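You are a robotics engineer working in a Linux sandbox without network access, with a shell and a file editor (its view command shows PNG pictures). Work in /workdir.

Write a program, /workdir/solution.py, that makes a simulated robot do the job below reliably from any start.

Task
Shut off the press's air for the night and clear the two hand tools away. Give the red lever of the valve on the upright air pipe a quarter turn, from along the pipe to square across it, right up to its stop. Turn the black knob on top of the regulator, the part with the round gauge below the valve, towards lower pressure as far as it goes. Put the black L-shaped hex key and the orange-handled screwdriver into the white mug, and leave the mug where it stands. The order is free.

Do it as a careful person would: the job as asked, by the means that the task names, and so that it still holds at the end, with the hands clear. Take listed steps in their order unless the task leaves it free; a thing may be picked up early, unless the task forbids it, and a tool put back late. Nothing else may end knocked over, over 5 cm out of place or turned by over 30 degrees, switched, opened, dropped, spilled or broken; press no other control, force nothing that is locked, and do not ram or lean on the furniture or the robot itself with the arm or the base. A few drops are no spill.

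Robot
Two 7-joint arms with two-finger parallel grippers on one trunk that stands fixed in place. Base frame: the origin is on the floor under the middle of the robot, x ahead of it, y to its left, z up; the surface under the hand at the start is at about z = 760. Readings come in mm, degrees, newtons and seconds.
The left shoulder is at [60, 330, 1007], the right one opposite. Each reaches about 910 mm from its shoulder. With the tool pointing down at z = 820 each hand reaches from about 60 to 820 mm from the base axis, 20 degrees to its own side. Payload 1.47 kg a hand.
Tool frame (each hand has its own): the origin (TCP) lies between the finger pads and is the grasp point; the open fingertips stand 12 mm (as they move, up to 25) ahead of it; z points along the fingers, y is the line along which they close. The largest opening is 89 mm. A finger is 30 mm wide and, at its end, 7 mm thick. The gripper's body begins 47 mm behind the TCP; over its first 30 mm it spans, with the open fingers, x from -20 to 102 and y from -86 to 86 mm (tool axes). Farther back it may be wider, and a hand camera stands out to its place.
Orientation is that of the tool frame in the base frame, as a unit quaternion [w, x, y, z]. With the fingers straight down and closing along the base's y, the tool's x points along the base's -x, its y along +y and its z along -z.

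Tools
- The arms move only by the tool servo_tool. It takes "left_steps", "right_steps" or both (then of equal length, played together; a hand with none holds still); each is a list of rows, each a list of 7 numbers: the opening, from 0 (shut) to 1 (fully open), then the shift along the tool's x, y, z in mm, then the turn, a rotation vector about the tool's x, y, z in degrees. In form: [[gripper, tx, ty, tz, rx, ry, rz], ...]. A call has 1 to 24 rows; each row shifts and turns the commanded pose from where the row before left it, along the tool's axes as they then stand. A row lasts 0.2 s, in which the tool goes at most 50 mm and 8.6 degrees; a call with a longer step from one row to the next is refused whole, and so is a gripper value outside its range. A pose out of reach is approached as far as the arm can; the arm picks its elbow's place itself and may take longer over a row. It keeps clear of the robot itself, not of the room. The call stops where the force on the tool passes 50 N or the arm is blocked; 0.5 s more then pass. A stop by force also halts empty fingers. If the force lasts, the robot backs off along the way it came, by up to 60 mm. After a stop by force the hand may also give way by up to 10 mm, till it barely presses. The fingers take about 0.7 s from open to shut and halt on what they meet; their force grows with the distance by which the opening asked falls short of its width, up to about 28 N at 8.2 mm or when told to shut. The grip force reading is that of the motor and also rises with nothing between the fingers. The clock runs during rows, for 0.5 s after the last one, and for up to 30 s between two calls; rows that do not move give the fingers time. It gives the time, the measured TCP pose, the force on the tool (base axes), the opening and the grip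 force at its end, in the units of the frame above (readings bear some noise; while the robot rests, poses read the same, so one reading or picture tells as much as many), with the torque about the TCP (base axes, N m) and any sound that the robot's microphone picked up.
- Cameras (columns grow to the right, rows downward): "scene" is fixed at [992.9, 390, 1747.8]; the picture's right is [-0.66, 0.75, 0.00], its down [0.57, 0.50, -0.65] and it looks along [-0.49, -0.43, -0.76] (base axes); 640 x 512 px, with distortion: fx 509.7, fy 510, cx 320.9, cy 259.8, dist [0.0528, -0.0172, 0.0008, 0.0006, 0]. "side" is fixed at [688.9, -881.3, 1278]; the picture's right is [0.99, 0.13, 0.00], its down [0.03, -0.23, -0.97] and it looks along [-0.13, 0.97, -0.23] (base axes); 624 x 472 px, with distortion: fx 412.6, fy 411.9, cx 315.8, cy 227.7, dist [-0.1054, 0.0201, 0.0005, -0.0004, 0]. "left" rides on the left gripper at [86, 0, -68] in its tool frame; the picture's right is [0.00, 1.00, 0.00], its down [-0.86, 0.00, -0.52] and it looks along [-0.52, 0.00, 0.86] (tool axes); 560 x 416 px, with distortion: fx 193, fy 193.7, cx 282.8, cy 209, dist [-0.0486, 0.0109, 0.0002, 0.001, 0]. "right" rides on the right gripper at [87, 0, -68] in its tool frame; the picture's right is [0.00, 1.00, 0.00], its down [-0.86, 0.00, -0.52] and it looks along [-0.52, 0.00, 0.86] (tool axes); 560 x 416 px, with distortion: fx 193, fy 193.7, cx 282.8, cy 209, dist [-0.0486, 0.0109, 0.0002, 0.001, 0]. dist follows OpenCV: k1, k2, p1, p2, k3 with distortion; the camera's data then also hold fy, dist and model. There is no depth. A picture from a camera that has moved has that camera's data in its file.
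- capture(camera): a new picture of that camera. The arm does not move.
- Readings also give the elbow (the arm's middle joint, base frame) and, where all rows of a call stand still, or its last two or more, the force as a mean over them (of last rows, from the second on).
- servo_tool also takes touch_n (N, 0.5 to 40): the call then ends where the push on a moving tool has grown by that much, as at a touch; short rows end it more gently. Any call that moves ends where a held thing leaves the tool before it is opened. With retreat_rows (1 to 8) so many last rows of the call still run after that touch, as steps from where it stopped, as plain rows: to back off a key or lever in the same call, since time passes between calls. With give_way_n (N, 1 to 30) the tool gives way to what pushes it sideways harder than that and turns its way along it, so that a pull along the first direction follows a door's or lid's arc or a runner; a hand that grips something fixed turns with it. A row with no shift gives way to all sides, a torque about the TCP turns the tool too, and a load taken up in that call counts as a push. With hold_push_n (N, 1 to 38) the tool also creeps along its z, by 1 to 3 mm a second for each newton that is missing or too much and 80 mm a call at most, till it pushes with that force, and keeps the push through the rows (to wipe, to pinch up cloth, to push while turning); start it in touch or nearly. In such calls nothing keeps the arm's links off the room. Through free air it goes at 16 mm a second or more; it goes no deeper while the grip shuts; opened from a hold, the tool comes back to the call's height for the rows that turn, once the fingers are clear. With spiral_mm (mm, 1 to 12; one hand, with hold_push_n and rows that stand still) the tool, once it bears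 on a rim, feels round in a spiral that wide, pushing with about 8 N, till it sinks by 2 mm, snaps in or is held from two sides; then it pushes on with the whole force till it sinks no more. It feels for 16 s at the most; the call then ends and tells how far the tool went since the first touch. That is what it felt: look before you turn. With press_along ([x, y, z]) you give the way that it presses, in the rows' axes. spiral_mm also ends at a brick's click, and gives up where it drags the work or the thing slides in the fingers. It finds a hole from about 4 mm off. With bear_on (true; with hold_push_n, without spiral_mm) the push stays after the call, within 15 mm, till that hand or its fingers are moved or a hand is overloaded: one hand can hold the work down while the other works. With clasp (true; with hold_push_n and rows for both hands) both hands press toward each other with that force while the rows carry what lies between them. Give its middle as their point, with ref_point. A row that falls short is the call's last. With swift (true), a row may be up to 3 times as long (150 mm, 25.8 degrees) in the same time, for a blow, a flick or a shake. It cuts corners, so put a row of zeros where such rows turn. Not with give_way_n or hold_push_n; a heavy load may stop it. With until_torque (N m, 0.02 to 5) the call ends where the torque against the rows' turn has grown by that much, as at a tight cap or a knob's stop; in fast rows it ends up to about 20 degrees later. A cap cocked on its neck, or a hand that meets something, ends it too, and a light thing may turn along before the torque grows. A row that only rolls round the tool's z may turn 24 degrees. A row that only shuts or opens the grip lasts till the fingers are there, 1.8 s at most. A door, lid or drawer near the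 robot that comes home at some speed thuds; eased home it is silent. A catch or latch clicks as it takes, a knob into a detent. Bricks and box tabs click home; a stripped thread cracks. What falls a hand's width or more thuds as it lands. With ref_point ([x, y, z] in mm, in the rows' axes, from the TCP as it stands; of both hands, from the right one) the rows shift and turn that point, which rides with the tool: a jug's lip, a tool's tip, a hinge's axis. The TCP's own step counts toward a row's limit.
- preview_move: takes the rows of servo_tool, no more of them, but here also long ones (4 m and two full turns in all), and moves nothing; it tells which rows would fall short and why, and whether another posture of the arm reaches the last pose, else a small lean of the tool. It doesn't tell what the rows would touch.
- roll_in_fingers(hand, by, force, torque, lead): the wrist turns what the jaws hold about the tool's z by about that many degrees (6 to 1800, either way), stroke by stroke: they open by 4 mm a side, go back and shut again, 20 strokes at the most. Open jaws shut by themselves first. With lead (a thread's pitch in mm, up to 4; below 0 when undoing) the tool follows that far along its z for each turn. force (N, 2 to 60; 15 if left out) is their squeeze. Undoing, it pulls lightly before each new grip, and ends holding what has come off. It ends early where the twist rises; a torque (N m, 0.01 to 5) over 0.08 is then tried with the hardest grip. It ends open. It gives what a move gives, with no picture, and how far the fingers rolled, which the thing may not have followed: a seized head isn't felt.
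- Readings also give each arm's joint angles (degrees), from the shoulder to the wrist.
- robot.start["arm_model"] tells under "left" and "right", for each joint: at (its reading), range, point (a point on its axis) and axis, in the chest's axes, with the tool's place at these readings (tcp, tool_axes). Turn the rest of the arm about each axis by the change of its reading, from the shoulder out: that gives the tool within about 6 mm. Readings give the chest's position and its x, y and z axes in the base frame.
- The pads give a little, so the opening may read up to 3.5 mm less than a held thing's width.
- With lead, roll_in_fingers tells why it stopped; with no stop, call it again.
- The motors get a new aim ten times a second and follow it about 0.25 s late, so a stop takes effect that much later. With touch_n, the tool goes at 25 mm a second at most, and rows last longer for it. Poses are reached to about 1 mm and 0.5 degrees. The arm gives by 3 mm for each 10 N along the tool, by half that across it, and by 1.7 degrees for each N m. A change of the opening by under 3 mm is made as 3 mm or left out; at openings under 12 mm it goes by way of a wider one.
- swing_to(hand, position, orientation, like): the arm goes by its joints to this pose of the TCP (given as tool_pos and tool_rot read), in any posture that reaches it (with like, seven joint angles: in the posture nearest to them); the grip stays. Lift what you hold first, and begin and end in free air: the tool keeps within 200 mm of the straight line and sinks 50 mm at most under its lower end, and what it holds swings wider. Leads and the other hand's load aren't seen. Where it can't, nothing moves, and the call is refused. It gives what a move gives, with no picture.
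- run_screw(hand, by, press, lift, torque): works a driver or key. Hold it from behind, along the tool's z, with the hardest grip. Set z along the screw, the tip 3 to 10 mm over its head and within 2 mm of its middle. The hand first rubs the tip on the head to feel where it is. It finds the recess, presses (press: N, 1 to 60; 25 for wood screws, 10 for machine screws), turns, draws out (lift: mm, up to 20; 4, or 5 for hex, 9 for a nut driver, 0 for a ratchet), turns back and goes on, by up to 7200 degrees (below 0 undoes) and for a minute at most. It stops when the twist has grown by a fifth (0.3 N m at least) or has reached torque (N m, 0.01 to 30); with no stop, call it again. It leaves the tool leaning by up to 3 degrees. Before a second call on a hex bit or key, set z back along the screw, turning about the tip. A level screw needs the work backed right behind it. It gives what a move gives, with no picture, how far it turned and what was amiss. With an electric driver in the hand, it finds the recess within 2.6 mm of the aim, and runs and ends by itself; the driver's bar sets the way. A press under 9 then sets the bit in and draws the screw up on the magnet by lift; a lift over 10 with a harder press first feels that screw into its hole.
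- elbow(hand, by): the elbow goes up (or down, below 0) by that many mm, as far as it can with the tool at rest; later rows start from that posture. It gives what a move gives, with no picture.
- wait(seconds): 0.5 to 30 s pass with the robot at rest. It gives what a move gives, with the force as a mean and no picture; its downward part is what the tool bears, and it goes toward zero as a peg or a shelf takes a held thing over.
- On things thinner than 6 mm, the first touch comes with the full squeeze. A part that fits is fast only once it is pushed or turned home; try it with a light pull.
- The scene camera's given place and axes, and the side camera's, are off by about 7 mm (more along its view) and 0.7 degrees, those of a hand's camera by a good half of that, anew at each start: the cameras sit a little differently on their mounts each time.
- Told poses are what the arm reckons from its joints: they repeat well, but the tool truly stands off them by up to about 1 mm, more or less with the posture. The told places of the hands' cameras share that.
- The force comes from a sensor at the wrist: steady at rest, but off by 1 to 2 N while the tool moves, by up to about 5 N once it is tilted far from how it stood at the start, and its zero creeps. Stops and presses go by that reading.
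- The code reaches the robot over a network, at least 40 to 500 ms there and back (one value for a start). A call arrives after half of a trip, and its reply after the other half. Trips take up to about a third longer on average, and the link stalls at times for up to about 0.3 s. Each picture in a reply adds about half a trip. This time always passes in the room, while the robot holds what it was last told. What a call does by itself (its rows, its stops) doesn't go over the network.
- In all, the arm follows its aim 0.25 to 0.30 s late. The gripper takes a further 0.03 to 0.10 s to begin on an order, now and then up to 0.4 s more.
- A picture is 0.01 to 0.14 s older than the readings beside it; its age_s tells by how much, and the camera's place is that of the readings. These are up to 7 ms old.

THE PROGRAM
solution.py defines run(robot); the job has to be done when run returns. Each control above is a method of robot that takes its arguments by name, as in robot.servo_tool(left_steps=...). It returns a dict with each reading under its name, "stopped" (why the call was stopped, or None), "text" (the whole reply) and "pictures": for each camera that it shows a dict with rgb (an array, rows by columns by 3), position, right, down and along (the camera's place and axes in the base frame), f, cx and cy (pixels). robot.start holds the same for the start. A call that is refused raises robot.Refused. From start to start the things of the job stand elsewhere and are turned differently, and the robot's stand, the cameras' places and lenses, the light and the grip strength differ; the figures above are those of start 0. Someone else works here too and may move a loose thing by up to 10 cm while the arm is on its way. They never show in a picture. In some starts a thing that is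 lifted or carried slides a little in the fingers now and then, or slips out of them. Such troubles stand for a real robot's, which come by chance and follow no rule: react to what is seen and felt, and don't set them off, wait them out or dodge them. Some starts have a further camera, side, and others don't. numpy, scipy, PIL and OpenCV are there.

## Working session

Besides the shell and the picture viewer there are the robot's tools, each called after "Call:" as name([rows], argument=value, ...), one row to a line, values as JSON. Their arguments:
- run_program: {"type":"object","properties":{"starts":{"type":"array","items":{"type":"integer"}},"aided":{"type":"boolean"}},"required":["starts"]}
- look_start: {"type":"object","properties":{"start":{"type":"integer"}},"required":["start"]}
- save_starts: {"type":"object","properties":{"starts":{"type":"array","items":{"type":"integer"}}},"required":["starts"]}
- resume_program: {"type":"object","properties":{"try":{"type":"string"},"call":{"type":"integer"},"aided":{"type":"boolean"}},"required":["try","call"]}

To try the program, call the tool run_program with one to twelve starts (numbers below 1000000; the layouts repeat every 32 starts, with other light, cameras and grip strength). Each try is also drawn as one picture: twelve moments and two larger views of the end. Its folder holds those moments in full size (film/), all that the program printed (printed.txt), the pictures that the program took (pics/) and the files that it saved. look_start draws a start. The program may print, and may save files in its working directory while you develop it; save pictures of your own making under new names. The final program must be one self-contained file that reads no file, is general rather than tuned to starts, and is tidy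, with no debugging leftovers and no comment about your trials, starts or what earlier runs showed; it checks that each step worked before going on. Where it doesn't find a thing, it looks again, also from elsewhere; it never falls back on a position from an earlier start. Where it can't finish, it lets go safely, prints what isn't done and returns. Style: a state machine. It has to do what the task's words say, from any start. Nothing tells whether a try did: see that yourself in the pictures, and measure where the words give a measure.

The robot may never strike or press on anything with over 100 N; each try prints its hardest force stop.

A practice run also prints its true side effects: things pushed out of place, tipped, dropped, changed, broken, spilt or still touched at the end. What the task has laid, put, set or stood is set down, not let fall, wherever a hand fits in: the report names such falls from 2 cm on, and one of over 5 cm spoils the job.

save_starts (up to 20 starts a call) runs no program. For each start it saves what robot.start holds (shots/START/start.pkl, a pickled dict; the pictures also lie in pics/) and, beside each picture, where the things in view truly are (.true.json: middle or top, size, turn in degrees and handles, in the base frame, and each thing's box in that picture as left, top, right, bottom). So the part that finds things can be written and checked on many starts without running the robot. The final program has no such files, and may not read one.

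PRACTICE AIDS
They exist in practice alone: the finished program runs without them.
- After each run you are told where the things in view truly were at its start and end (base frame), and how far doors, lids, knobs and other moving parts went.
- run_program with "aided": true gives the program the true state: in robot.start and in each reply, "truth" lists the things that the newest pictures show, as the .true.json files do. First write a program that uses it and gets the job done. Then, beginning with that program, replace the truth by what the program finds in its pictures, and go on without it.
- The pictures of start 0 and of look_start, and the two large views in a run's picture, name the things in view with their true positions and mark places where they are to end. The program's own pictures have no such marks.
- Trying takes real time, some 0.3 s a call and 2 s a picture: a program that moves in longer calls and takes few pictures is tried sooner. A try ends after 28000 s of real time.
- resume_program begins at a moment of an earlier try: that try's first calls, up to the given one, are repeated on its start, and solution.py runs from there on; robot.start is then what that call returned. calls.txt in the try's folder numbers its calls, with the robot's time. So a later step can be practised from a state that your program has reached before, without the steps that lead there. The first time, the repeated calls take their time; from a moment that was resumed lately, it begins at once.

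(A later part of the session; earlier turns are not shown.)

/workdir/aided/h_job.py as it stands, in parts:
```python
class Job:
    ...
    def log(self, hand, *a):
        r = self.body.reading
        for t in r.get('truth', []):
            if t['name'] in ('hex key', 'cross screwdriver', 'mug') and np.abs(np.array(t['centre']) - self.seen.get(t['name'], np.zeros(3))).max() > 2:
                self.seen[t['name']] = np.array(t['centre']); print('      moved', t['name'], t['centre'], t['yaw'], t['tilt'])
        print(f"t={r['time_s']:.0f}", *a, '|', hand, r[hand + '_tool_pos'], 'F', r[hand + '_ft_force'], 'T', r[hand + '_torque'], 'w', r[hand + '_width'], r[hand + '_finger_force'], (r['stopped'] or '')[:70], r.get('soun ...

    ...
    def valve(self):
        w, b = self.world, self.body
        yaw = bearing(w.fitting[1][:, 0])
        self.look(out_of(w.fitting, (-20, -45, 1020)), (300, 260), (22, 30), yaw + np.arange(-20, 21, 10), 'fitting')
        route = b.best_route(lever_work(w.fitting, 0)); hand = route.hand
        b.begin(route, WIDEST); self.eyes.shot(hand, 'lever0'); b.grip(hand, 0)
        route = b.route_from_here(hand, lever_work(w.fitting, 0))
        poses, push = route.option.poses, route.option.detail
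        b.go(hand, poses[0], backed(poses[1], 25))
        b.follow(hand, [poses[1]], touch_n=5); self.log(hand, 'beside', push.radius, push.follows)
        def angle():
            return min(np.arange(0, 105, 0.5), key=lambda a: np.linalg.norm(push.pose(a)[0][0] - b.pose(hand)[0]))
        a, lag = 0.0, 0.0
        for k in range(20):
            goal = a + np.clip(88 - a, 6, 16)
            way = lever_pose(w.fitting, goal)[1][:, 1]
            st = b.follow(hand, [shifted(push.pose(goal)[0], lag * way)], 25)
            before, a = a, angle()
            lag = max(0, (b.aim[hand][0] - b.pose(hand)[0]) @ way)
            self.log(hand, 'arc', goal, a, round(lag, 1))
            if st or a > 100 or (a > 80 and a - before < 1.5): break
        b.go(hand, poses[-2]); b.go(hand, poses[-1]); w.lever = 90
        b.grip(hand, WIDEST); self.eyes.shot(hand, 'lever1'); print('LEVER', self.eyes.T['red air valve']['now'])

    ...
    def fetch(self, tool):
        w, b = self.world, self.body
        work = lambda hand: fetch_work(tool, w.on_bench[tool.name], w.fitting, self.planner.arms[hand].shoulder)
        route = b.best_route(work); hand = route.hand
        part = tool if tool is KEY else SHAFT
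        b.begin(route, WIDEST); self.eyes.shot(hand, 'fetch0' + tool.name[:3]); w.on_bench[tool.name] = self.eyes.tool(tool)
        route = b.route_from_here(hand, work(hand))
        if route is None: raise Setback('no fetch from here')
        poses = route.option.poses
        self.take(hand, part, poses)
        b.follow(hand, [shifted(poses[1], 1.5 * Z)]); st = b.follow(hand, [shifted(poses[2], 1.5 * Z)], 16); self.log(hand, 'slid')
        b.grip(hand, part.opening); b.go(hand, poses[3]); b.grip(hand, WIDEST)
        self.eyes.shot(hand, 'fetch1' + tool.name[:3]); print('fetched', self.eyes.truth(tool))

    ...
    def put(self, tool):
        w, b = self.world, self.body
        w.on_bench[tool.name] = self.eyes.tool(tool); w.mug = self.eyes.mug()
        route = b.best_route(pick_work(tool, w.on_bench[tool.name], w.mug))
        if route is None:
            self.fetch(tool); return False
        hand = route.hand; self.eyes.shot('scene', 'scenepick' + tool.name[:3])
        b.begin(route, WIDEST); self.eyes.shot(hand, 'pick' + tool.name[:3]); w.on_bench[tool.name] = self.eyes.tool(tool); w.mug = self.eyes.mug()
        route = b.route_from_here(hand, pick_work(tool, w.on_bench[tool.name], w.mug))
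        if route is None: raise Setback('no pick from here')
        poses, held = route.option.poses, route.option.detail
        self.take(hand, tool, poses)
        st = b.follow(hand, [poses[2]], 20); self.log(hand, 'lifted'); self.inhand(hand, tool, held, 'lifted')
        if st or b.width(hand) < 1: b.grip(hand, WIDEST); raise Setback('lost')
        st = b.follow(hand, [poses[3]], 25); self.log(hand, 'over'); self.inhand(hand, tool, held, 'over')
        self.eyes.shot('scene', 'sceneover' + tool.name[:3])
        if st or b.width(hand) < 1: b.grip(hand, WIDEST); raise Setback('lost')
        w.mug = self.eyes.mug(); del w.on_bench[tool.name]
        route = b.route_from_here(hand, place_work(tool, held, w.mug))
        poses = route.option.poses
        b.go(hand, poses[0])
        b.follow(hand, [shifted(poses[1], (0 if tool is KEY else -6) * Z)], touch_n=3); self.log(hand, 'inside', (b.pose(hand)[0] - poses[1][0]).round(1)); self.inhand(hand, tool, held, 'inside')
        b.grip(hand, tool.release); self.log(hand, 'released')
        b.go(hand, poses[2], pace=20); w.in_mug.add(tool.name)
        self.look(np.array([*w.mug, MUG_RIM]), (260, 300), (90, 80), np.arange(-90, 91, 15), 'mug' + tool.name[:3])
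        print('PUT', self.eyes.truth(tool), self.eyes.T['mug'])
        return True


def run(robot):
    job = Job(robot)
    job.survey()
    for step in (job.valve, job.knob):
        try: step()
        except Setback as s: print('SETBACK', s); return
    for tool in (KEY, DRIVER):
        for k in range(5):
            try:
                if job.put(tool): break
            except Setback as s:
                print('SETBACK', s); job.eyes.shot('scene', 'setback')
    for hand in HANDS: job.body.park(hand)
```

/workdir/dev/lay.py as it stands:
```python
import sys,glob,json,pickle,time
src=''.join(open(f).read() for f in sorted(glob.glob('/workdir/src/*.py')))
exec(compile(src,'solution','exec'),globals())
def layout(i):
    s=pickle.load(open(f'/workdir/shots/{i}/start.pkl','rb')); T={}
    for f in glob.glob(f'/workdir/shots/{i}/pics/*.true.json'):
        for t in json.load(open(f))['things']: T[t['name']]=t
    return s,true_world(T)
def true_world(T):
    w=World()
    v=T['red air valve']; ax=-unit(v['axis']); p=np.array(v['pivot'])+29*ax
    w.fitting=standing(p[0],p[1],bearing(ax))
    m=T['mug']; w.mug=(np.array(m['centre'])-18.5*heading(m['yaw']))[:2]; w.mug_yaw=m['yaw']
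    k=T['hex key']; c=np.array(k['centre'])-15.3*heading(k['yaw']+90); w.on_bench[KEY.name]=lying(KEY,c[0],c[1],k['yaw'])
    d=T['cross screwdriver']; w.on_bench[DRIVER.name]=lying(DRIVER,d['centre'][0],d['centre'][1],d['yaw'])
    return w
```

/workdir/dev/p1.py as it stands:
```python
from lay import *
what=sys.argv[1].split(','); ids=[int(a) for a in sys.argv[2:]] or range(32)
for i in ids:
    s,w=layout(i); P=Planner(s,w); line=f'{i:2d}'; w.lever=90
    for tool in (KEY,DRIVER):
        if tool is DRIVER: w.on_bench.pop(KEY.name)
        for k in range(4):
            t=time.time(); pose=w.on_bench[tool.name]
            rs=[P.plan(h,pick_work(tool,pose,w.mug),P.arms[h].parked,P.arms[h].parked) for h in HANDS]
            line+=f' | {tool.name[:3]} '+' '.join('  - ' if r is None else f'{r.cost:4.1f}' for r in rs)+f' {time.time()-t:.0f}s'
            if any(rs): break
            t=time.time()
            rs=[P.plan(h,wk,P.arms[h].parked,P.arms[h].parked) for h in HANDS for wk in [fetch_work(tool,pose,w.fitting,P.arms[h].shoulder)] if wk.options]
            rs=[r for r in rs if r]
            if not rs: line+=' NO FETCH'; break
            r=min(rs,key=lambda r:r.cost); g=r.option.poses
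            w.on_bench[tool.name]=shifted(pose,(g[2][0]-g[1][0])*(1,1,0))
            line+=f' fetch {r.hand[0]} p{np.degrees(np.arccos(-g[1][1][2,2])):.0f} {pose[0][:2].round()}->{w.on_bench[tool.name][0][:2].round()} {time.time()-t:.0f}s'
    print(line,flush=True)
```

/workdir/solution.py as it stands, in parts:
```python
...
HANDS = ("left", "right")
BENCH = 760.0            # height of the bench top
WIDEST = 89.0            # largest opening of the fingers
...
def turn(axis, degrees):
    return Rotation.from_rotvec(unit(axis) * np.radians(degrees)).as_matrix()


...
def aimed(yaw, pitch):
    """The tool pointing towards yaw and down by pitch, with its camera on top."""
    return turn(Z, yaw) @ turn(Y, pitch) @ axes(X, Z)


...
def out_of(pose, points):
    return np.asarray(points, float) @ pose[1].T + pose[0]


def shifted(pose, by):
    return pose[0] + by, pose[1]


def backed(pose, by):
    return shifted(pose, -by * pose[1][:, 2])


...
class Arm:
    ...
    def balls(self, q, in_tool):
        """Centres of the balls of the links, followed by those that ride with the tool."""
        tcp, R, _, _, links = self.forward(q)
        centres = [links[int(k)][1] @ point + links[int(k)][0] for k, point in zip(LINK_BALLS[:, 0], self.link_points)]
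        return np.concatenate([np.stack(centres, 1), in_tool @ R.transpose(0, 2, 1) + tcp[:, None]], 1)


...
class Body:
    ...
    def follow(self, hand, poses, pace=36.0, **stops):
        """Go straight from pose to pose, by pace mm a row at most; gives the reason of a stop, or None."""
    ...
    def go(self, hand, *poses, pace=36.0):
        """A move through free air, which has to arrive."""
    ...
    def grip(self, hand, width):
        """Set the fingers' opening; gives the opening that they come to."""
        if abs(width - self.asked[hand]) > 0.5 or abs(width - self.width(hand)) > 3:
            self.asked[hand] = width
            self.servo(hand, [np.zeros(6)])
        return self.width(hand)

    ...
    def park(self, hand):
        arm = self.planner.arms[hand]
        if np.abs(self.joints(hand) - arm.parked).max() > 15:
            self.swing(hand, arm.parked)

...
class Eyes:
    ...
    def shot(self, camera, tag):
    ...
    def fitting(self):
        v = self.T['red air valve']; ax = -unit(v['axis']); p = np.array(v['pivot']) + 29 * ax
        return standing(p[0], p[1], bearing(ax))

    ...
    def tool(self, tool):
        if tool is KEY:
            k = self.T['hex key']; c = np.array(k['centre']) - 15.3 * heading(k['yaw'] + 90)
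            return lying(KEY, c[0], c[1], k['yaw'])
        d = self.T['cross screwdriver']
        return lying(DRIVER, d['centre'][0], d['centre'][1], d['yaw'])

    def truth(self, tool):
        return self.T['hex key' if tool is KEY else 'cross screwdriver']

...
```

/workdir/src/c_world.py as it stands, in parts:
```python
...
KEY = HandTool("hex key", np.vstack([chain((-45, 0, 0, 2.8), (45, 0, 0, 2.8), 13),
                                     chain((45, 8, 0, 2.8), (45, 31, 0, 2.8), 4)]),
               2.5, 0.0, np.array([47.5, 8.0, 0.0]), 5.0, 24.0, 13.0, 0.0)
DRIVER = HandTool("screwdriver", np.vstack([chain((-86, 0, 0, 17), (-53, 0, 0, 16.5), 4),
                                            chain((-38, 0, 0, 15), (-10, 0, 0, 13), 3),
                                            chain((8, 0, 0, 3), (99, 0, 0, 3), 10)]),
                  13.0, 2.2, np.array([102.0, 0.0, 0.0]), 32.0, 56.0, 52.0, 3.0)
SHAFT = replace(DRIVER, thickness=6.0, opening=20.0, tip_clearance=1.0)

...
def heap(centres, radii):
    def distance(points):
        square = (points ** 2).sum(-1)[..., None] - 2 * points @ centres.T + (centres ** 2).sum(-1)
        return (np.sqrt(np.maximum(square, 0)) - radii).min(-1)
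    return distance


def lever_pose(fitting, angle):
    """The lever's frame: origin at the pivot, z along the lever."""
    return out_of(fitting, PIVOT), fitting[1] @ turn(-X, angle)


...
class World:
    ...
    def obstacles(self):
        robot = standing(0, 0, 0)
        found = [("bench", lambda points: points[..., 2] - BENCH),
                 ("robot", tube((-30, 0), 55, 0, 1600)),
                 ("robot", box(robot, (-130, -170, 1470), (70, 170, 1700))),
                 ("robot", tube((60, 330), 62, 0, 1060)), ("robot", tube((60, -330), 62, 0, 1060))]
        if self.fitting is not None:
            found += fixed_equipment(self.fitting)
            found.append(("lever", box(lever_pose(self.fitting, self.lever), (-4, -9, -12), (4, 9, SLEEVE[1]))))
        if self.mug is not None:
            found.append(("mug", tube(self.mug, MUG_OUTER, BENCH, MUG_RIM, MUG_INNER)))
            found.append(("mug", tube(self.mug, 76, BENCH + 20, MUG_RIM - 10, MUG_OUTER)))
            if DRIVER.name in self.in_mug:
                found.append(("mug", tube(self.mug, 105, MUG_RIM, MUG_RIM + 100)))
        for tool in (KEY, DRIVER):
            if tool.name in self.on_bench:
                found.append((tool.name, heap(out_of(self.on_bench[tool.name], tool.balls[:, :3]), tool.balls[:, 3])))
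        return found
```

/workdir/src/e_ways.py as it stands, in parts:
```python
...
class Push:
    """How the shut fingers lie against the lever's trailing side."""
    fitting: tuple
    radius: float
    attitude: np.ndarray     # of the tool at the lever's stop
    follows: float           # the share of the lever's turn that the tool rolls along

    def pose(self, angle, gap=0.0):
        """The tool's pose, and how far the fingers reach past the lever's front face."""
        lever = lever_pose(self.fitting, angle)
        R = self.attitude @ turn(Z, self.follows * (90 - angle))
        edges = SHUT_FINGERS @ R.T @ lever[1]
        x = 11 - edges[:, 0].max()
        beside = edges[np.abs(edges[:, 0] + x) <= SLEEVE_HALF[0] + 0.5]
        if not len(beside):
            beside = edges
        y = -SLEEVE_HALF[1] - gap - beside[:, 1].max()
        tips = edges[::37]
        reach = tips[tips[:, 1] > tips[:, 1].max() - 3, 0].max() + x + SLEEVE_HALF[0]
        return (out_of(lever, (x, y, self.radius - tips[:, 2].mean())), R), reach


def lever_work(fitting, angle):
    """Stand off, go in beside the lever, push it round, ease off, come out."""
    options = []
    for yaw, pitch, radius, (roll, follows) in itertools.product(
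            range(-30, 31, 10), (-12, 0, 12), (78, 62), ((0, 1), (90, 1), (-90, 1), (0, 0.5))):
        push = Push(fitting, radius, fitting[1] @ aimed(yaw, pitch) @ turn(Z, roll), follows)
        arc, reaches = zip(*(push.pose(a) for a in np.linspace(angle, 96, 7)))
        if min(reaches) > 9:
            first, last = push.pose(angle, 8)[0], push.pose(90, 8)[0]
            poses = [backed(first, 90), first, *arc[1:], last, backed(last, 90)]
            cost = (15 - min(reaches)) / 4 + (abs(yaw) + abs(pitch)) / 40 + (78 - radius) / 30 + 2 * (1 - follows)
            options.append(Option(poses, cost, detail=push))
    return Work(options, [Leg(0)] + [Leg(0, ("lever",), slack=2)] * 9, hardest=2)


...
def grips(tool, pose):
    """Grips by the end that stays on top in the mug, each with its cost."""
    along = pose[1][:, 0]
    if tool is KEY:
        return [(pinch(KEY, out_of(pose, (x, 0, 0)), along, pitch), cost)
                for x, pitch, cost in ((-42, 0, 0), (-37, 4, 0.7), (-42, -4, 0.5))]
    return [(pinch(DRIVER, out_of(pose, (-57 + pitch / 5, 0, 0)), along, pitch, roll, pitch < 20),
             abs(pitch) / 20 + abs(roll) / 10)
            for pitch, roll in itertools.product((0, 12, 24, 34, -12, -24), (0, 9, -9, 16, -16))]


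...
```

```bash
cd /workdir; python3 - <<'EOF'
s=open('src/e_ways.py').read()
s=s.replace("R = self.attitude @ turn(Z, self.follows * (90 - angle))","R = self.attitude @ turn(Z, 86 - angle)")
s=s.replace("    follows: float           # the share of the lever's turn that the tool rolls along\n","")
s=s.replace('''"""How the shut fingers lie against the lever's trailing side."""''','''"""How the shut fingers lie against the lever's trailing side; they roll with it and bear on its far end."""''')
old=s[s.index("    for yaw, pitch, radius, (roll, follows)"):s.index("        arc, reaches")]
s=s.replace(old,'''    for yaw, pitch, radius, roll in itertools.product(range(-30, 31, 10), (-12, 0, 12), (90, 76), (0, 90, -90)):
        push = Push(fitting, radius, fitting[1] @ aimed(yaw, pitch) @ turn(Z, roll))
''')
s=s.replace("(78 - radius) / 30 + 2 * (1 - follows)","(90 - radius) / 10 + (roll == 0)")
open('src/e_ways.py','w').write(s)
s=open('src/c_world.py').read()
s=s.replace("opening=20.0, tip_clearance=1.0","opening=22.0, tip_clearance=0.0")
s=s.replace("""                found.append((tool.name, heap(out_of(self.on_bench[tool.name], tool.balls[:, :3]), tool.balls[:, 3])))
""","""                centres = out_of(self.on_bench[tool.name], tool.balls[:, :3])
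                shadows = centres * (1, 1, 0) + (BENCH + 3) * Z
                found.append((tool.name, heap(np.vstack([centres, shadows]), np.tile(tool.balls[:, 3], 2) + 6)))
""")
open('src/c_world.py','w').write(s)
s=open('aided/h_job.py').read()
old=s[s.index("        a, lag = 0.0, 0.0"):s.index("        b.grip(hand, WIDEST); self.eyes.shot(hand, 'lever1')")]
new='''        a, lag = 0.0, np.zeros(3)
        for k in range(30):
            goal = a + (12 if 8 < a < 76 else 5.5)
            lever = lever_pose(w.fitting, goal)
            st = b.follow(hand, [shifted(push.pose(goal)[0], lever[1] @ lag)], 25)
            before, a = a, angle()
            lag = (b.aim[hand][0] - b.pose(hand)[0]) @ lever[1]
            self.log(hand, 'arc', goal, a, lag.round(1))
            if st or a > 100 or (a > 80 and a - before < 1.5): break
        eased = shifted(b.pose(hand), -7 * lever[1][:, 1])
        b.go(hand, eased); b.go(hand, backed(eased, 90)); w.lever = 90
'''
s=s.replace(old,new).replace(", push.radius, push.follows)",", push.radius)")
s=s.replace("        if tool is KEY:\n            b.follow(hand, [poses[1], shifted","        if tool is not DRIVER:\n            b.follow(hand, [poses[1], shifted")
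s=s.replace("b.follow(hand, [shifted(poses[1], 1.5 * Z)]); st = b.follow(hand, [shifted(poses[2], 1.5 * Z)], 16)","up = (b.pose(hand)[0][2] - poses[1][0][2] + 2) * Z; b.follow(hand, [shifted(poses[1], up)]); st = b.follow(hand, [shifted(poses[2], up)], 16)")
s=s.replace("print('PUT', self.eyes.truth(tool), self.eyes.T['mug'])","t = self.eyes.truth(tool); print('PUT', t['centre'], t['tilt'], t['foot_top_z'])")
s=s.replace("print('fetched', self.eyes.truth(tool))","print('fetched', self.eyes.truth(tool)['centre'])")
s=s.replace("    for hand in HANDS: job.body.park(hand)\n","    for hand in HANDS: job.body.park(hand)\n    print('.' * 1500)\n")
open('aided/h_job.py','w').write(s)
EOF
cat src/[a-f]*.py aided/*.py > solution.py; cd dev; export OMP_NUM_THREADS=1; python3 p1.py x | cut -c1-200
```

```text
 0 | hex  4.3   -  0s | scr  4.0  3.4 1s
 1 | hex  1.9  3.5 0s | scr  4.4  3.1 1s
 2 | hex   -    -  0s NO FETCH | scr  3.6  3.9 1s
 3 | hex  4.0   -  0s | scr  4.1  2.8 1s
 4 | hex   -   2.0 0s | scr  3.4  5.2 1s
 5 | hex   -   2.8 0s | scr  3.8  2.9 2s
 6 | hex   -   4.9 0s | scr  8.6  2.9 1s
 7 | hex  2.8   -  0s | scr  3.6  4.0 1s
 8 | hex  3.1   -  0s | scr  3.4  5.3 1s
 9 | hex   -   2.8 0s | scr   -   3.1 1s
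10 | hex  2.8   -  0s | scr  4.8  5.2 1s
11 | hex   -    -  0s fetch r p0 [686. -38.]->[509.  -1.] 1s | hex  3.3  2.6 0s | scr   -    -  0s fetch l p22 [806.  12.]->[552.  66.] 1s | scr  3.2  3.6 2s
12 | hex   -    -  0s fetch l p15 [750.  51.]->[574.  89.] 1s | hex  3.1  3.7 1s | scr  3.4  3.3 1s
13 | hex   -    -  0s fetch r p0 [667. -14.]->[ 577. -170.] 2s | hex   -   2.9 0s | scr  2.4  3.3 2s
14 | hex   -   2.9 0s | scr  3.7  3.0 1s
15 | hex   -    -  0s fetch l p15 [766.  58.]->[512.   4.] 1s | hex  2.6  4.8 1s | scr  3.3  3.9 2s
16 | hex   -   5.2 0s | scr  2.7  4.0 2s
17 | hex   -    -  0s NO FETCH | scr  2.8   -  1s
18 | hex   -    -  0s fetch r p15 [ 776. -180.]->[ 600. -143.] 1s | hex  4.2   -  0s | scr  2.8  4.1 1s
19 | hex  2.3  3.4 1s | scr  4.9  3.9 1s
20 | hex   -   3.0 0s | scr  3.1  4.5 1s
21 | hex   -    -  0s fetch l p38 [778.  21.]->[524.  75.] 1s | hex  1.8  4.2 0s | scr  4.9  2.8 2s
22 | hex  3.7  2.5 1s | scr   -   3.6 1s
23 | hex  3.0   -  0s | scr   -    -  0s fetch r p15 [748. -88.]->[ 602. -194.] 3s | scr  6.3  2.9 1s
24 | hex   -    -  1s fetch l p0 [548. 120.]->[493.  25.] 2s | hex  2.1  2.6 0s | scr  3.8  5.4 1s
25 | hex   -   3.2 0s | scr   -   4.6 1s
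26 | hex  2.7  5.1 0s | scr   -    -  2s fetch l p38 [799.   7.]->[589. 160.] 1s | scr  3.5  4.0 1s
27 | hex  2.9  2.1 0s | scr  3.7  6.1 1s
28 | hex   -    -  0s fetch l p28 [794.  77.]->[583. 229.] 1s | hex  3.6   -  0s | scr  3.0  2.6 1s
29 | hex  2.5  5.0 1s | scr  3.8  3.1 2s
30 | hex   -    -  0s fetch l p57 [788.  47.]->[578. 200.] 1s | hex  4.9   -  1s | scr  2.6  3.0 2s
31 | hex   -    -  1s fetch r p0 [ 589. -309.]->[ 578. -199.] 1s | hex   -   2.7 0s | scr  7.5  3.8 1s
```

```bash
cd /workdir && wc -l src/*.py aided/*.py && cat src/a_head.py src/b_arm.py
```

```text
   95 src/a_head.py
  122 src/b_arm.py
  120 src/c_world.py
  178 src/d_plan.py
  175 src/e_ways.py
  129 src/f_body.py
   35 aided/g_eyes.py
  152 aided/h_job.py
 1006 total
"""Shut off the press's air and put the hex key and the screwdriver into the mug.

Lengths are in mm and angles in degrees, in the base frame unless said otherwise.
A pose is a pair (point, rotation matrix).
"""
import itertools
from dataclasses import dataclass, field, replace

import cv2
import numpy as np
from scipy import ndimage, optimize
from scipy.spatial.transform import Rotation

X, Y, Z = np.eye(3)
HANDS = ("left", "right")
BENCH = 760.0            # height of the bench top
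WIDEST = 89.0            # largest opening of the fingers

# The air fitting, in its own frame: origin on the floor under the pipe, x from the
# lever towards the pipe, y away from the regulator.
PIVOT = np.array([-29.0, 0.0, 1125.0])
SLEEVE = (28.0, 101.0)   # the lever's red sleeve, from the pivot
SLEEVE_HALF = (4.0, 9.0)
KNOB = np.array([0.0, -95.0, 956.0])
KNOB_RADIUS, KNOB_HEIGHT = 16.5, 30.0
DIAL = np.array([-42.0, -95.0, 931.0])
DIAL_RADIUS = 21.5

MUG_INNER, MUG_OUTER = 36.0, 39.5
MUG_FLOOR, MUG_RIM = BENCH + 8, BENCH + 95


class Setback(Exception):
    """A step did not work out; the state machine decides what to try next."""


# ---------------------------------------------------------------- geometry

def unit(v):
    v = np.asarray(v, float)
    return v / np.maximum(np.linalg.norm(v, axis=-1, keepdims=True), 1e-12)


def turn(axis, degrees):
    return Rotation.from_rotvec(unit(axis) * np.radians(degrees)).as_matrix()


def heading(degrees):
    return np.array([np.cos(np.radians(degrees)), np.sin(np.radians(degrees)), 0.0])


def bearing(v):
    return np.degrees(np.arctan2(v[1], v[0]))


def wrap(degrees):
    return (degrees + 180) % 360 - 180


def axes(z, x):
    """The rotation with this z axis, and its x axis as near to x as can be."""
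    z = unit(z)
    x = unit(x - z * (x @ z))
    return np.column_stack([x, np.cross(z, x), z])


def aimed(yaw, pitch):
    """The tool pointing towards yaw and down by pitch, with its camera on top."""
    return turn(Z, yaw) @ turn(Y, pitch) @ axes(X, Z)


def rotvec(R):
    return Rotation.from_matrix(R).as_rotvec()


def into(pose, points):
    return (np.asarray(points, float) - pose[0]) @ pose[1]


def out_of(pose, points):
    return np.asarray(points, float) @ pose[1].T + pose[0]


def shifted(pose, by):
    return pose[0] + by, pose[1]


def backed(pose, by):
    return shifted(pose, -by * pose[1][:, 2])


def chain(first, last, count):
    return np.linspace(np.array(first, float), np.array(last, float), count)


# ---------------------------------------------------------------- the robot's shape

# Balls that wrap the left arm stretched upward: link, place from the shoulder, radius.
LINK_BALLS = np.array([
    (1, 0, -78, 0, 52), (1, 0, -78, 55, 50), (1, 0, -75, 110, 52), (1, 0, -35, 130, 50),
    (1, 0, 0, 150, 48), (1, 0, 0, 195, 48), (2, 0, 0, 230, 47), (2, 25, -15, 270, 50),
    (2, 52, -28, 293, 52), (3, 52, 30, 293, 48), (3, 52, 70, 293, 47), (3, 15, 65, 340, 47),
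    (3, -25, 45, 375, 47), (3, -25, 0, 385, 50), (3, -25, 0, 430, 47), (4, -25, 0, 475, 47),
    (4, -25, 25, 515, 38), (4, -25, 55, 555, 33), (4, -25, 65, 595, 32), (4, -25, 55, 635, 42),
    (5, -25, -15, 635, 47), (5, -25, 20, 635, 45), (5, -65, -10, 640, 50), (5, -101, 0, 620, 42),
    (5, -101, 0, 665, 45), (5, -101, 0, 705, 40)], float)
UPPER_ARM = int(np.sum(LINK_BALLS[:, 0] <= 2))
PALM_BALLS = np.array(
    [(x, y, -53, 8) for x in (-15, 15) for y in (-42, -21, 0, 21, 42)]
    + [(0, y, -69, 25) for y in (-28, 0, 28)]
    + [(0, y, -97, 31) for y in (-22, 22)] + [(0, y, -126, 37) for y in (-14, 14)]
    + [(0, 0, -155, 40), (-42, 0, -99, 28), (58, 0, -105, 14), (90, 0, -80, 25)], float)
CAMERA_AT = np.array([86.5, 0.0, -68.0])
CAMERA_TILT = 31.2


def tip_reach(width):
    """How far the fingertips stand ahead of the TCP; they swing on a parallel linkage."""
    return np.sqrt(55.0 ** 2 - (width / 2 - 9) ** 2) - 30.0


def finger_balls(width):
    tip, inner = tip_reach(width), width / 2
    one = [(x, inner + 3.5, tip - 3.5, 3.5) for x in (-11.5, 0, 11.5)]
    one += [(x, inner + 6, tip - back, 6) for x in (-9, 9) for back in (14, 24, 34)]
    one += [(x, inner + 10, tip - 46, 11) for x in (-4, 4)]
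    one += chain((0, inner + 20, tip - 48, 8), (0, 47 + 0.35 * width, -40 - 0.3 * width, 8), 3).tolist()
    one = np.array(one)
    return np.vstack([one, one * (1, -1, 1, 1)])


def tip_corners(width):
    return np.array([(x, y, tip_reach(width)) for x in (-15, 15) for y in (-width / 2 - 7, width / 2 + 7)])


class Arm:
    """Kinematics of one arm, for many postures at once."""

    def __init__(self, start, hand):
        model = start["arm_model"][hand]
        chest = (np.array(start["chest position"]), np.array(start["chest axes"]).T)
        self.limits = np.array(model["range"], float)
        self.mirror = 1.0 if hand == "left" else -1.0
        self._describe(out_of(chest, model["point"]), unit(model["axis"]) @ chest[1].T,
                       out_of(chest, model["tcp"]), chest[1] @ np.array(model["tool_axes"]).T)
        tcp, R, points, lines, _ = self.forward(-np.array([model["at"]]))
        self._describe(points[0], lines[0], tcp[0], Rotation.from_matrix(R[0]).as_matrix())
        self.shoulder = self.points[0]
        self.link_points = self.shoulder + LINK_BALLS[:, 1:4] * (1, self.mirror, 1)
        self.parked = np.array([-35.0, -25.0, 0.0, 80.0, 0.0, 122.0, 0.0])

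    def _describe(self, points, lines, tcp, R):
        self.points, self.lines, self.tcp, self.tool = points, lines, tcp, R
        self.skew = np.array([np.cross(np.eye(3), line) for line in lines])

    def forward(self, q):
        """The tool's pose, each joint's place and axis, and each link's displacement."""
        sin, cos = np.sin(np.radians(q))[..., None, None], np.cos(np.radians(q))[..., None, None]
        R, t = np.broadcast_to(np.eye(3), (len(q), 3, 3)), np.zeros((len(q), 3))
        points, lines, links = [], [], []
        for i, (point, line, skew) in enumerate(zip(self.points, self.lines, self.skew)):
            points.append(R @ point + t)
            lines.append(R @ line)
            R = R @ (np.eye(3) + sin[:, i] * skew + (1 - cos[:, i]) * (skew @ skew))
            t = points[-1] - R @ point
            links.append((t, R))
        return R @ self.tcp + t, R @ self.tool, np.stack(points, 1), np.stack(lines, 1), links

    def pose(self, q):
        tcp, R = self.forward(np.array([q], float))[:2]
        return tcp[0], R[0]

    def settle(self, q, points, turns, rounds, damping):
        """Least joint motion towards the poses, as the servo does it; also what is still missing."""
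        for left in range(rounds, -1, -1):
            tcp, R, places, lines, _ = self.forward(q)
            E = turns @ R.transpose(0, 2, 1)
            sine = np.stack([E[:, 2, 1] - E[:, 1, 2], E[:, 0, 2] - E[:, 2, 0], E[:, 1, 0] - E[:, 0, 1]], 1) / 2
            angle = np.arctan2(np.linalg.norm(sine, axis=1), (np.trace(E, axis1=1, axis2=2) - 1) / 2)
            error = np.hstack([(points - tcp) / 200, unit(sine) * angle[:, None]])
            if not left:
                return q, 200 * np.linalg.norm(error, axis=1)
            Jt = np.concatenate([np.cross(lines, tcp[:, None] - places) / 200, lines], 2)
            J = Jt.transpose(0, 2, 1)
            step = (Jt @ np.linalg.solve(J @ Jt + damping * np.eye(6), error[..., None]))[..., 0]
            step *= np.minimum(1, 0.5 / (np.abs(step).max(1, keepdims=True) + 1e-9))
            q = np.clip(q + np.degrees(step), self.limits[:, 0], self.limits[:, 1])

    def reaches(self, points, turns):
        """Whether the wrist can be near enough to the shoulder for these poses."""
        offset = points - 247 * turns[..., 2] - self.shoulder
        along = (offset * turns[..., 2]).sum(-1)
        return np.hypot(along, np.sqrt((offset ** 2).sum(-1) - along ** 2) - 76) < 650

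    def easy(self, q):
        """Whether the postures keep away from the joints' ends and from the stretched elbow."""
        low = np.maximum(self.limits[:, 0] + 14, (-161, -100, -161, 27, -161, -80, -161))
        high = np.minimum(self.limits[:, 1] - 14, (161, 100, 161, 158, 161, 150, 161))
        return np.all((q >= low) & (q <= high), axis=-1)

    def guesses(self, points, rng):
        """Random elbow-up postures that face the points."""
        count = len(points)
        offset = points - self.shoulder
        swivel = rng.normal(0, 30, count)
        facing = -self.mirror * np.degrees(np.arctan2(offset[:, 1], offset[:, 0]))
        return np.column_stack([facing - swivel, rng.uniform(5, 55, count), swivel, rng.uniform(60, 110, count),
                                rng.uniform(-130, 130, count), rng.uniform(-40, 90, count),
                                rng.uniform(-130, 130, count)])

    def balls(self, q, in_tool):
        """Centres of the balls of the links, followed by those that ride with the tool."""
        tcp, R, _, _, links = self.forward(q)
        centres = [links[int(k)][1] @ point + links[int(k)][0] for k, point in zip(LINK_BALLS[:, 0], self.link_points)]
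        return np.concatenate([np.stack(centres, 1), in_tool @ R.transpose(0, 2, 1) + tcp[:, None]], 1)
```

```bash
cd /workdir && cat src/c_world.py src/d_plan.py
```

```text
# ---------------------------------------------------------------- things and obstacles

@dataclass
class HandTool:
    """A tool's shape in its own frame; x runs towards the end that goes into the mug first."""
    name: str
    balls: np.ndarray        # centre and radius of balls that wrap it
    height: float            # of its origin over the bench as it lies
    droop: float             # of its x axis as it lies
    foot: np.ndarray         # middle of the end that goes in first
    thickness: float         # where it is held
    opening: float           # of the fingers before they take it
    release: float           # of the fingers to let it go
    tip_clearance: float     # of the fingers over the bench as they take it


KEY = HandTool("hex key", np.vstack([chain((-45, 0, 0, 2.8), (45, 0, 0, 2.8), 13),
                                     chain((45, 8, 0, 2.8), (45, 31, 0, 2.8), 4)]),
               2.5, 0.0, np.array([47.5, 8.0, 0.0]), 5.0, 24.0, 13.0, 0.0)
DRIVER = HandTool("screwdriver", np.vstack([chain((-86, 0, 0, 17), (-53, 0, 0, 16.5), 4),
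                                            chain((-38, 0, 0, 15), (-10, 0, 0, 13), 3),
                                            chain((8, 0, 0, 3), (99, 0, 0, 3), 10)]),
                  13.0, 2.2, np.array([102.0, 0.0, 0.0]), 32.0, 56.0, 52.0, 3.0)
SHAFT = replace(DRIVER, thickness=6.0, opening=22.0, tip_clearance=0.0)


def lying(tool, x, y, yaw, flipped=False):
    return np.array([x, y, BENCH + tool.height]), turn(Z, yaw) @ turn(Y, tool.droop) @ turn(X, 180 * flipped)


def standing(x, y, yaw):
    return np.array([x, y, 0.0]), turn(Z, yaw)


def box(pose, low, high):
    middle, half = (np.array(high) + low) / 2, (np.array(high) - low) / 2

    def distance(points):
        over = np.abs(into(pose, points) - middle) - half
        return np.linalg.norm(np.maximum(over, 0), axis=-1) + np.minimum(over.max(-1), 0)
    return distance


def tube(centre, outer, bottom, top, inner=None):
    inner = -outer if inner is None else inner

    def distance(points):
        radius = np.hypot(points[..., 0] - centre[0], points[..., 1] - centre[1])
        aside = np.maximum(radius - outer, inner - radius)
        beyond = np.maximum(points[..., 2] - top, bottom - points[..., 2])
        return np.hypot(np.maximum(aside, 0), np.maximum(beyond, 0)) + np.minimum(np.maximum(aside, beyond), 0)
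    return distance


def heap(centres, radii):
    def distance(points):
        square = (points ** 2).sum(-1)[..., None] - 2 * points @ centres.T + (centres ** 2).sum(-1)
        return (np.sqrt(np.maximum(square, 0)) - radii).min(-1)
    return distance


def lever_pose(fitting, angle):
    """The lever's frame: origin at the pivot, z along the lever."""
    return out_of(fitting, PIVOT), fitting[1] @ turn(-X, angle)


def fixed_equipment(fitting):
    """The air fitting and the equipment that it serves, by name."""
    def at(x, y):
        return out_of(fitting, (x, y, 0))
    bends = [(0, -125, 933), (-5, -175, 922), (-12, -200, 880), (-22, -220, 835), (-32, -250, 810), (-35, -300, 805)]
    hose = np.vstack([chain(a, b, 5) for a, b in zip(bends, bends[1:])])
    return [("pipe", tube(at(0, 0), 12.5, 920, 3000)),
            ("pipe", tube(at(0, 0), 20, 1088, 1160)),
            ("pipe", box(fitting, (-13, -75, 920), (13, 0, 946))),
            ("stand", box(fitting, (-33, -33, BENCH), (33, 33, BENCH + 7))),
            ("stand", box(fitting, (10, -20, BENCH), (24, 20, 1055))),
            ("stand", box(fitting, (-18, -21, 975), (24, 21, 995))),
            ("regulator", box(fitting, (-44, -118, 908), (23, -72, KNOB[2]))),
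            ("regulator", tube(at(*KNOB[:2]), 18, 835, 910)),
            ("knob", tube(at(*KNOB[:2]), KNOB_RADIUS, KNOB[2], KNOB[2] + KNOB_HEIGHT)),
            ("hose", heap(out_of(fitting, hose), 6.0)),
            ("press", box(fitting, (-72, -1400, 798), (15, -299, 836))),
            ("press", box(fitting, (-85, -1400, BENCH), (60, -375, 836))),
            ("press", box(fitting, (-65, -1400, BENCH), (15, -465, 885))),
            ("rods", box(fitting, (-245, -1100, BENCH), (-70, -380, 800))),
            ("rods", box(fitting, (-372, -1100, BENCH), (-245, -437, 800)))]


@dataclass
class World:
    """What has been seen so far."""
    fitting: tuple = None
    lever: float = 0.0
    mug: np.ndarray = None
    on_bench: dict = field(default_factory=dict)     # a tool's name: its pose
    in_mug: set = field(default_factory=set)

    def obstacles(self):
        robot = standing(0, 0, 0)
        found = [("bench", lambda points: points[..., 2] - BENCH),
                 ("robot", tube((-30, 0), 55, 0, 1600)),
                 ("robot", box(robot, (-130, -170, 1470), (70, 170, 1700))),
                 ("robot", tube((60, 330), 62, 0, 1060)), ("robot", tube((60, -330), 62, 0, 1060))]
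        if self.fitting is not None:
            found += fixed_equipment(self.fitting)
            found.append(("lever", box(lever_pose(self.fitting, self.lever), (-4, -9, -12), (4, 9, SLEEVE[1]))))
        if self.mug is not None:
            found.append(("mug", tube(self.mug, MUG_OUTER, BENCH, MUG_RIM, MUG_INNER)))
            found.append(("mug", tube(self.mug, 76, BENCH + 20, MUG_RIM - 10, MUG_OUTER)))
            if DRIVER.name in self.in_mug:
                found.append(("mug", tube(self.mug, 105, MUG_RIM, MUG_RIM + 100)))
        for tool in (KEY, DRIVER):
            if tool.name in self.on_bench:
                centres = out_of(self.on_bench[tool.name], tool.balls[:, :3])
                shadows = centres * (1, 1, 0) + (BENCH + 3) * Z
                found.append((tool.name, heap(np.vstack([centres, shadows]), np.tile(tool.balls[:, 3], 2) + 6)))
        return found


# ---------------------------------------------------------------- planning

@dataclass
class Option:
    """One way to do a piece of work: the tool's poses, joined by straight moves."""
    poses: list
    cost: float = 0.0
    load: np.ndarray = None      # balls of what is carried, in the tool's frame
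    detail: object = None


@dataclass
class Leg:
    """What holds on the way to a pose."""
    width: float                 # of the fingers
    touches: tuple = ()          # what the fingers and their load may touch
    loaded: bool = False
    slack: float = 0.0           # taken off the usual clearances


@dataclass
class Work:
    """Options that share their legs."""
    options: list
    legs: list
    hardest: int = 0             # the pose that is hardest to reach


@dataclass
class Route:
    hand: str
    option: Option
    joints: np.ndarray           # the posture at each pose
    cost: float


class Planner:
    LINK_GAP, PALM_GAP, FINGER_GAP, SWING_GAP = 16.0, 7.0, 3.0, 22.0

    def __init__(self, start, world):
        self.arms = {hand: Arm(start, hand) for hand in HANDS}
        self.world = world
        self.rng = np.random.default_rng(1)

    def surroundings(self, hand, other_joints):
        other = self.arms[HANDS[hand == "left"]]
        in_tool = np.vstack([PALM_BALLS[-11:], (0, 55, -35, 40), (0, -55, -35, 40), (0, 0, -5, 40)])
        centres = other.balls(np.array([other_joints], float), in_tool[:, :3])[0]
        radii = np.r_[LINK_BALLS[:, 4], in_tool[:, 3]] + 15
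        return self.world.obstacles() + [("other arm", heap(centres, radii))]

    def room(self, hand, q, width, obstacles, touches=(), load=None, gap=None):
        """For each posture, by how much the nearest part keeps more than its clearance."""
        parts = [PALM_BALLS, finger_balls(width), np.zeros((0, 4)) if load is None else load]
        in_tool = np.vstack(parts)
        centres = self.arms[hand].balls(q, in_tool[:, :3])
        gaps = np.repeat([self.LINK_GAP, self.PALM_GAP, self.FINGER_GAP, self.FINGER_GAP],
                         [len(LINK_BALLS)] + [len(part) for part in parts])
        radii = np.r_[LINK_BALLS[:, 4], in_tool[:, 3]] + (gaps if gap is None else gap)
        least = np.full(len(q), np.inf)
        for name, distance in obstacles:
            span = slice(UPPER_ARM if name == "robot" else 0,
                         len(LINK_BALLS) + len(PALM_BALLS) if name in touches else None)
            least = np.minimum(least, (distance(centres[:, span]) - radii[span]).min(1))
        return least

    def trace(self, arm, q, first, last):
        """The postures that straight moves lead through, and which of the moves can be made."""
        shift = last[0] - first[0]
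        spin = rotvec(first[1].transpose(0, 2, 1) @ last[1])
        count = int(np.ceil(max(1, np.linalg.norm(shift, axis=1).max() / 22,
                                np.degrees(np.linalg.norm(spin, axis=1).max()) / 8)))
        postures, fine = [q], np.ones(len(q), bool)
        for part in np.arange(1, count + 1) / count:
            q, missing = arm.settle(q, first[0] + part * shift,
                                    first[1] @ Rotation.from_rotvec(part * spin).as_matrix(), 3, 1e-4)
            fine &= (missing < 1) & arm.easy(q) & (np.abs(q - postures[-1]).max(1) < 28)
            postures.append(q)
        return np.stack(postures, 1), fine

    def routes(self, hand, work, joints, from_here, tries):
        """The options that the arm can follow, cheapest first, with the postures of each leg."""
        arm, count = self.arms[hand], len(work.legs)
        points = np.reshape([[pose[0] for pose in option.poses] for option in work.options], (-1, count, 3))
        turns = np.reshape([[pose[1] for pose in option.poses] for option in work.options], (-1, count, 3, 3))
        which = np.flatnonzero(arm.reaches(points, turns).all(1))
        if not len(which):
            return
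        if from_here:
            q = np.tile(joints, (len(which), 1))
            order = [(k - 1, k) for k in range(count)]
            tcp, R = arm.pose(joints)
            points = np.concatenate([points, np.broadcast_to(tcp, (len(points), 1, 3))], 1)
            turns = np.concatenate([turns, np.broadcast_to(R, (len(points), 1, 3, 3))], 1)
            reached, legs = {-1: q}, {}
        else:
            which = np.repeat(which, tries)
            goal = points[which, work.hardest], turns[which, work.hardest]
            q, _ = arm.settle(arm.guesses(goal[0], self.rng), *goal, 22, 2e-2)
            q, missing = arm.settle(q, *goal, 8, 1e-4)
            fine = (missing < 0.5) & arm.easy(q)
            which, reached, legs = which[fine], {work.hardest: q[fine]}, {}
            order = [(k + 1, k) for k in range(work.hardest - 1, -1, -1)]
            order += [(k - 1, k) for k in range(work.hardest + 1, count)]
        for a, b in order:
            if not len(which):
                return
            leg, fine = self.trace(arm, reached[a], (points[which, a], turns[which, a]),
                                   (points[which, b], turns[which, b]))
            reached[b], legs[max(a, b)] = leg[:, -1], leg
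            which = which[fine]
            reached, legs = ({k: q[fine] for k, q in kept.items()} for kept in (reached, legs))
        if not len(which):
            return
        postures = np.stack([reached[k] for k in range(count)], 1)
        elbow = arm.forward(postures[:, work.hardest])[2][:, 3]
        cost = (np.array([work.options[i].cost for i in which])
                + sum(np.abs(np.diff(leg, axis=1)).max(2).sum(1) for leg in legs.values()) / 100
                + np.abs(postures[:, 0] - joints).max(1) / 150
                + np.maximum(0, 1250 - elbow[:, 2]) / 150
                + np.maximum(0, np.abs(postures[..., ::2]).max((1, 2)) - 120) / 30
                + np.maximum(0, 45 - postures[..., 3].min(1)) / 15)
        for i in np.argsort(cost):
            yield Route(hand, work.options[which[i]], postures[i], cost[i]), {k: leg[i] for k, leg in legs.items()}

    def plan(self, hand, work, joints, other_joints, from_here=False, tries=6, patience=250):
        """The cheapest route that keeps clear of everything, or None."""
        obstacles = self.surroundings(hand, other_joints)
        best, cleared = None, 0
        for route, paths in itertools.islice(self.routes(hand, work, joints, from_here, tries), patience):
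            if best and (route.cost > best.cost or cleared > 12):
                break
            least = np.inf
            if not from_here:
                least = self.room(hand, route.joints[:1], work.legs[0].width, obstacles, gap=self.SWING_GAP)[0]
            for k in sorted(paths, key=lambda k: abs(k - work.hardest)):
                if least < 0:
                    break
                leg = work.legs[k]
                load = route.option.load if leg.loaded else None
                least = min(least, self.room(hand, paths[k], leg.width, obstacles, leg.touches, load).min() + leg.slack)
            if least >= 0:
                cleared += 1
                route.cost += max(0, 8 - least) / 8
                if best is None or route.cost < best.cost:
                    best = route
        return best

    def swing_path(self, hand, first, last, width, other_joints):
        """Postures to swing through from the first to the last, or None."""
        arm, obstacles = self.arms[hand], self.surroundings(hand, other_joints)
        least = min(0, self.room(hand, np.array([first, last]), width, obstacles, gap=self.SWING_GAP).min()) - 1

        def clear(a, b):
            q = chain(a, b, int(np.abs(b - a).max() / 3) + 2)
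            return all(self.room(hand, part, width, obstacles, gap=self.SWING_GAP).min() >= least
                       for part in (q[::6], q))

        if clear(first, last):
            return [last]
        vias = np.vstack([(first + last) / 2 + self.rng.normal(0, 22, (60, 7)),
                          first + self.rng.normal(0, 20, (50, 7)), last + self.rng.normal(0, 20, (50, 7)),
                          arm.parked + self.rng.normal(0, 30, (40, 7))])
        vias = vias[arm.easy(vias) & (self.room(hand, vias, width, obstacles, gap=2 * self.SWING_GAP) > 0)]
        vias = sorted(vias, key=lambda q: np.linalg.norm(q - first) + np.linalg.norm(q - last))
        leaving, arriving = [], []
        for via in vias:
            leaves, arrives = clear(first, via), clear(via, last)
            if leaves and arrives:
                return [via, last]
            leaving += [via] * leaves
            arriving += [via] * arrives
        for a, b in itertools.product(leaving[:12], arriving[:12]):
            if clear(a, b):
                return [a, b, last]
        return None
```

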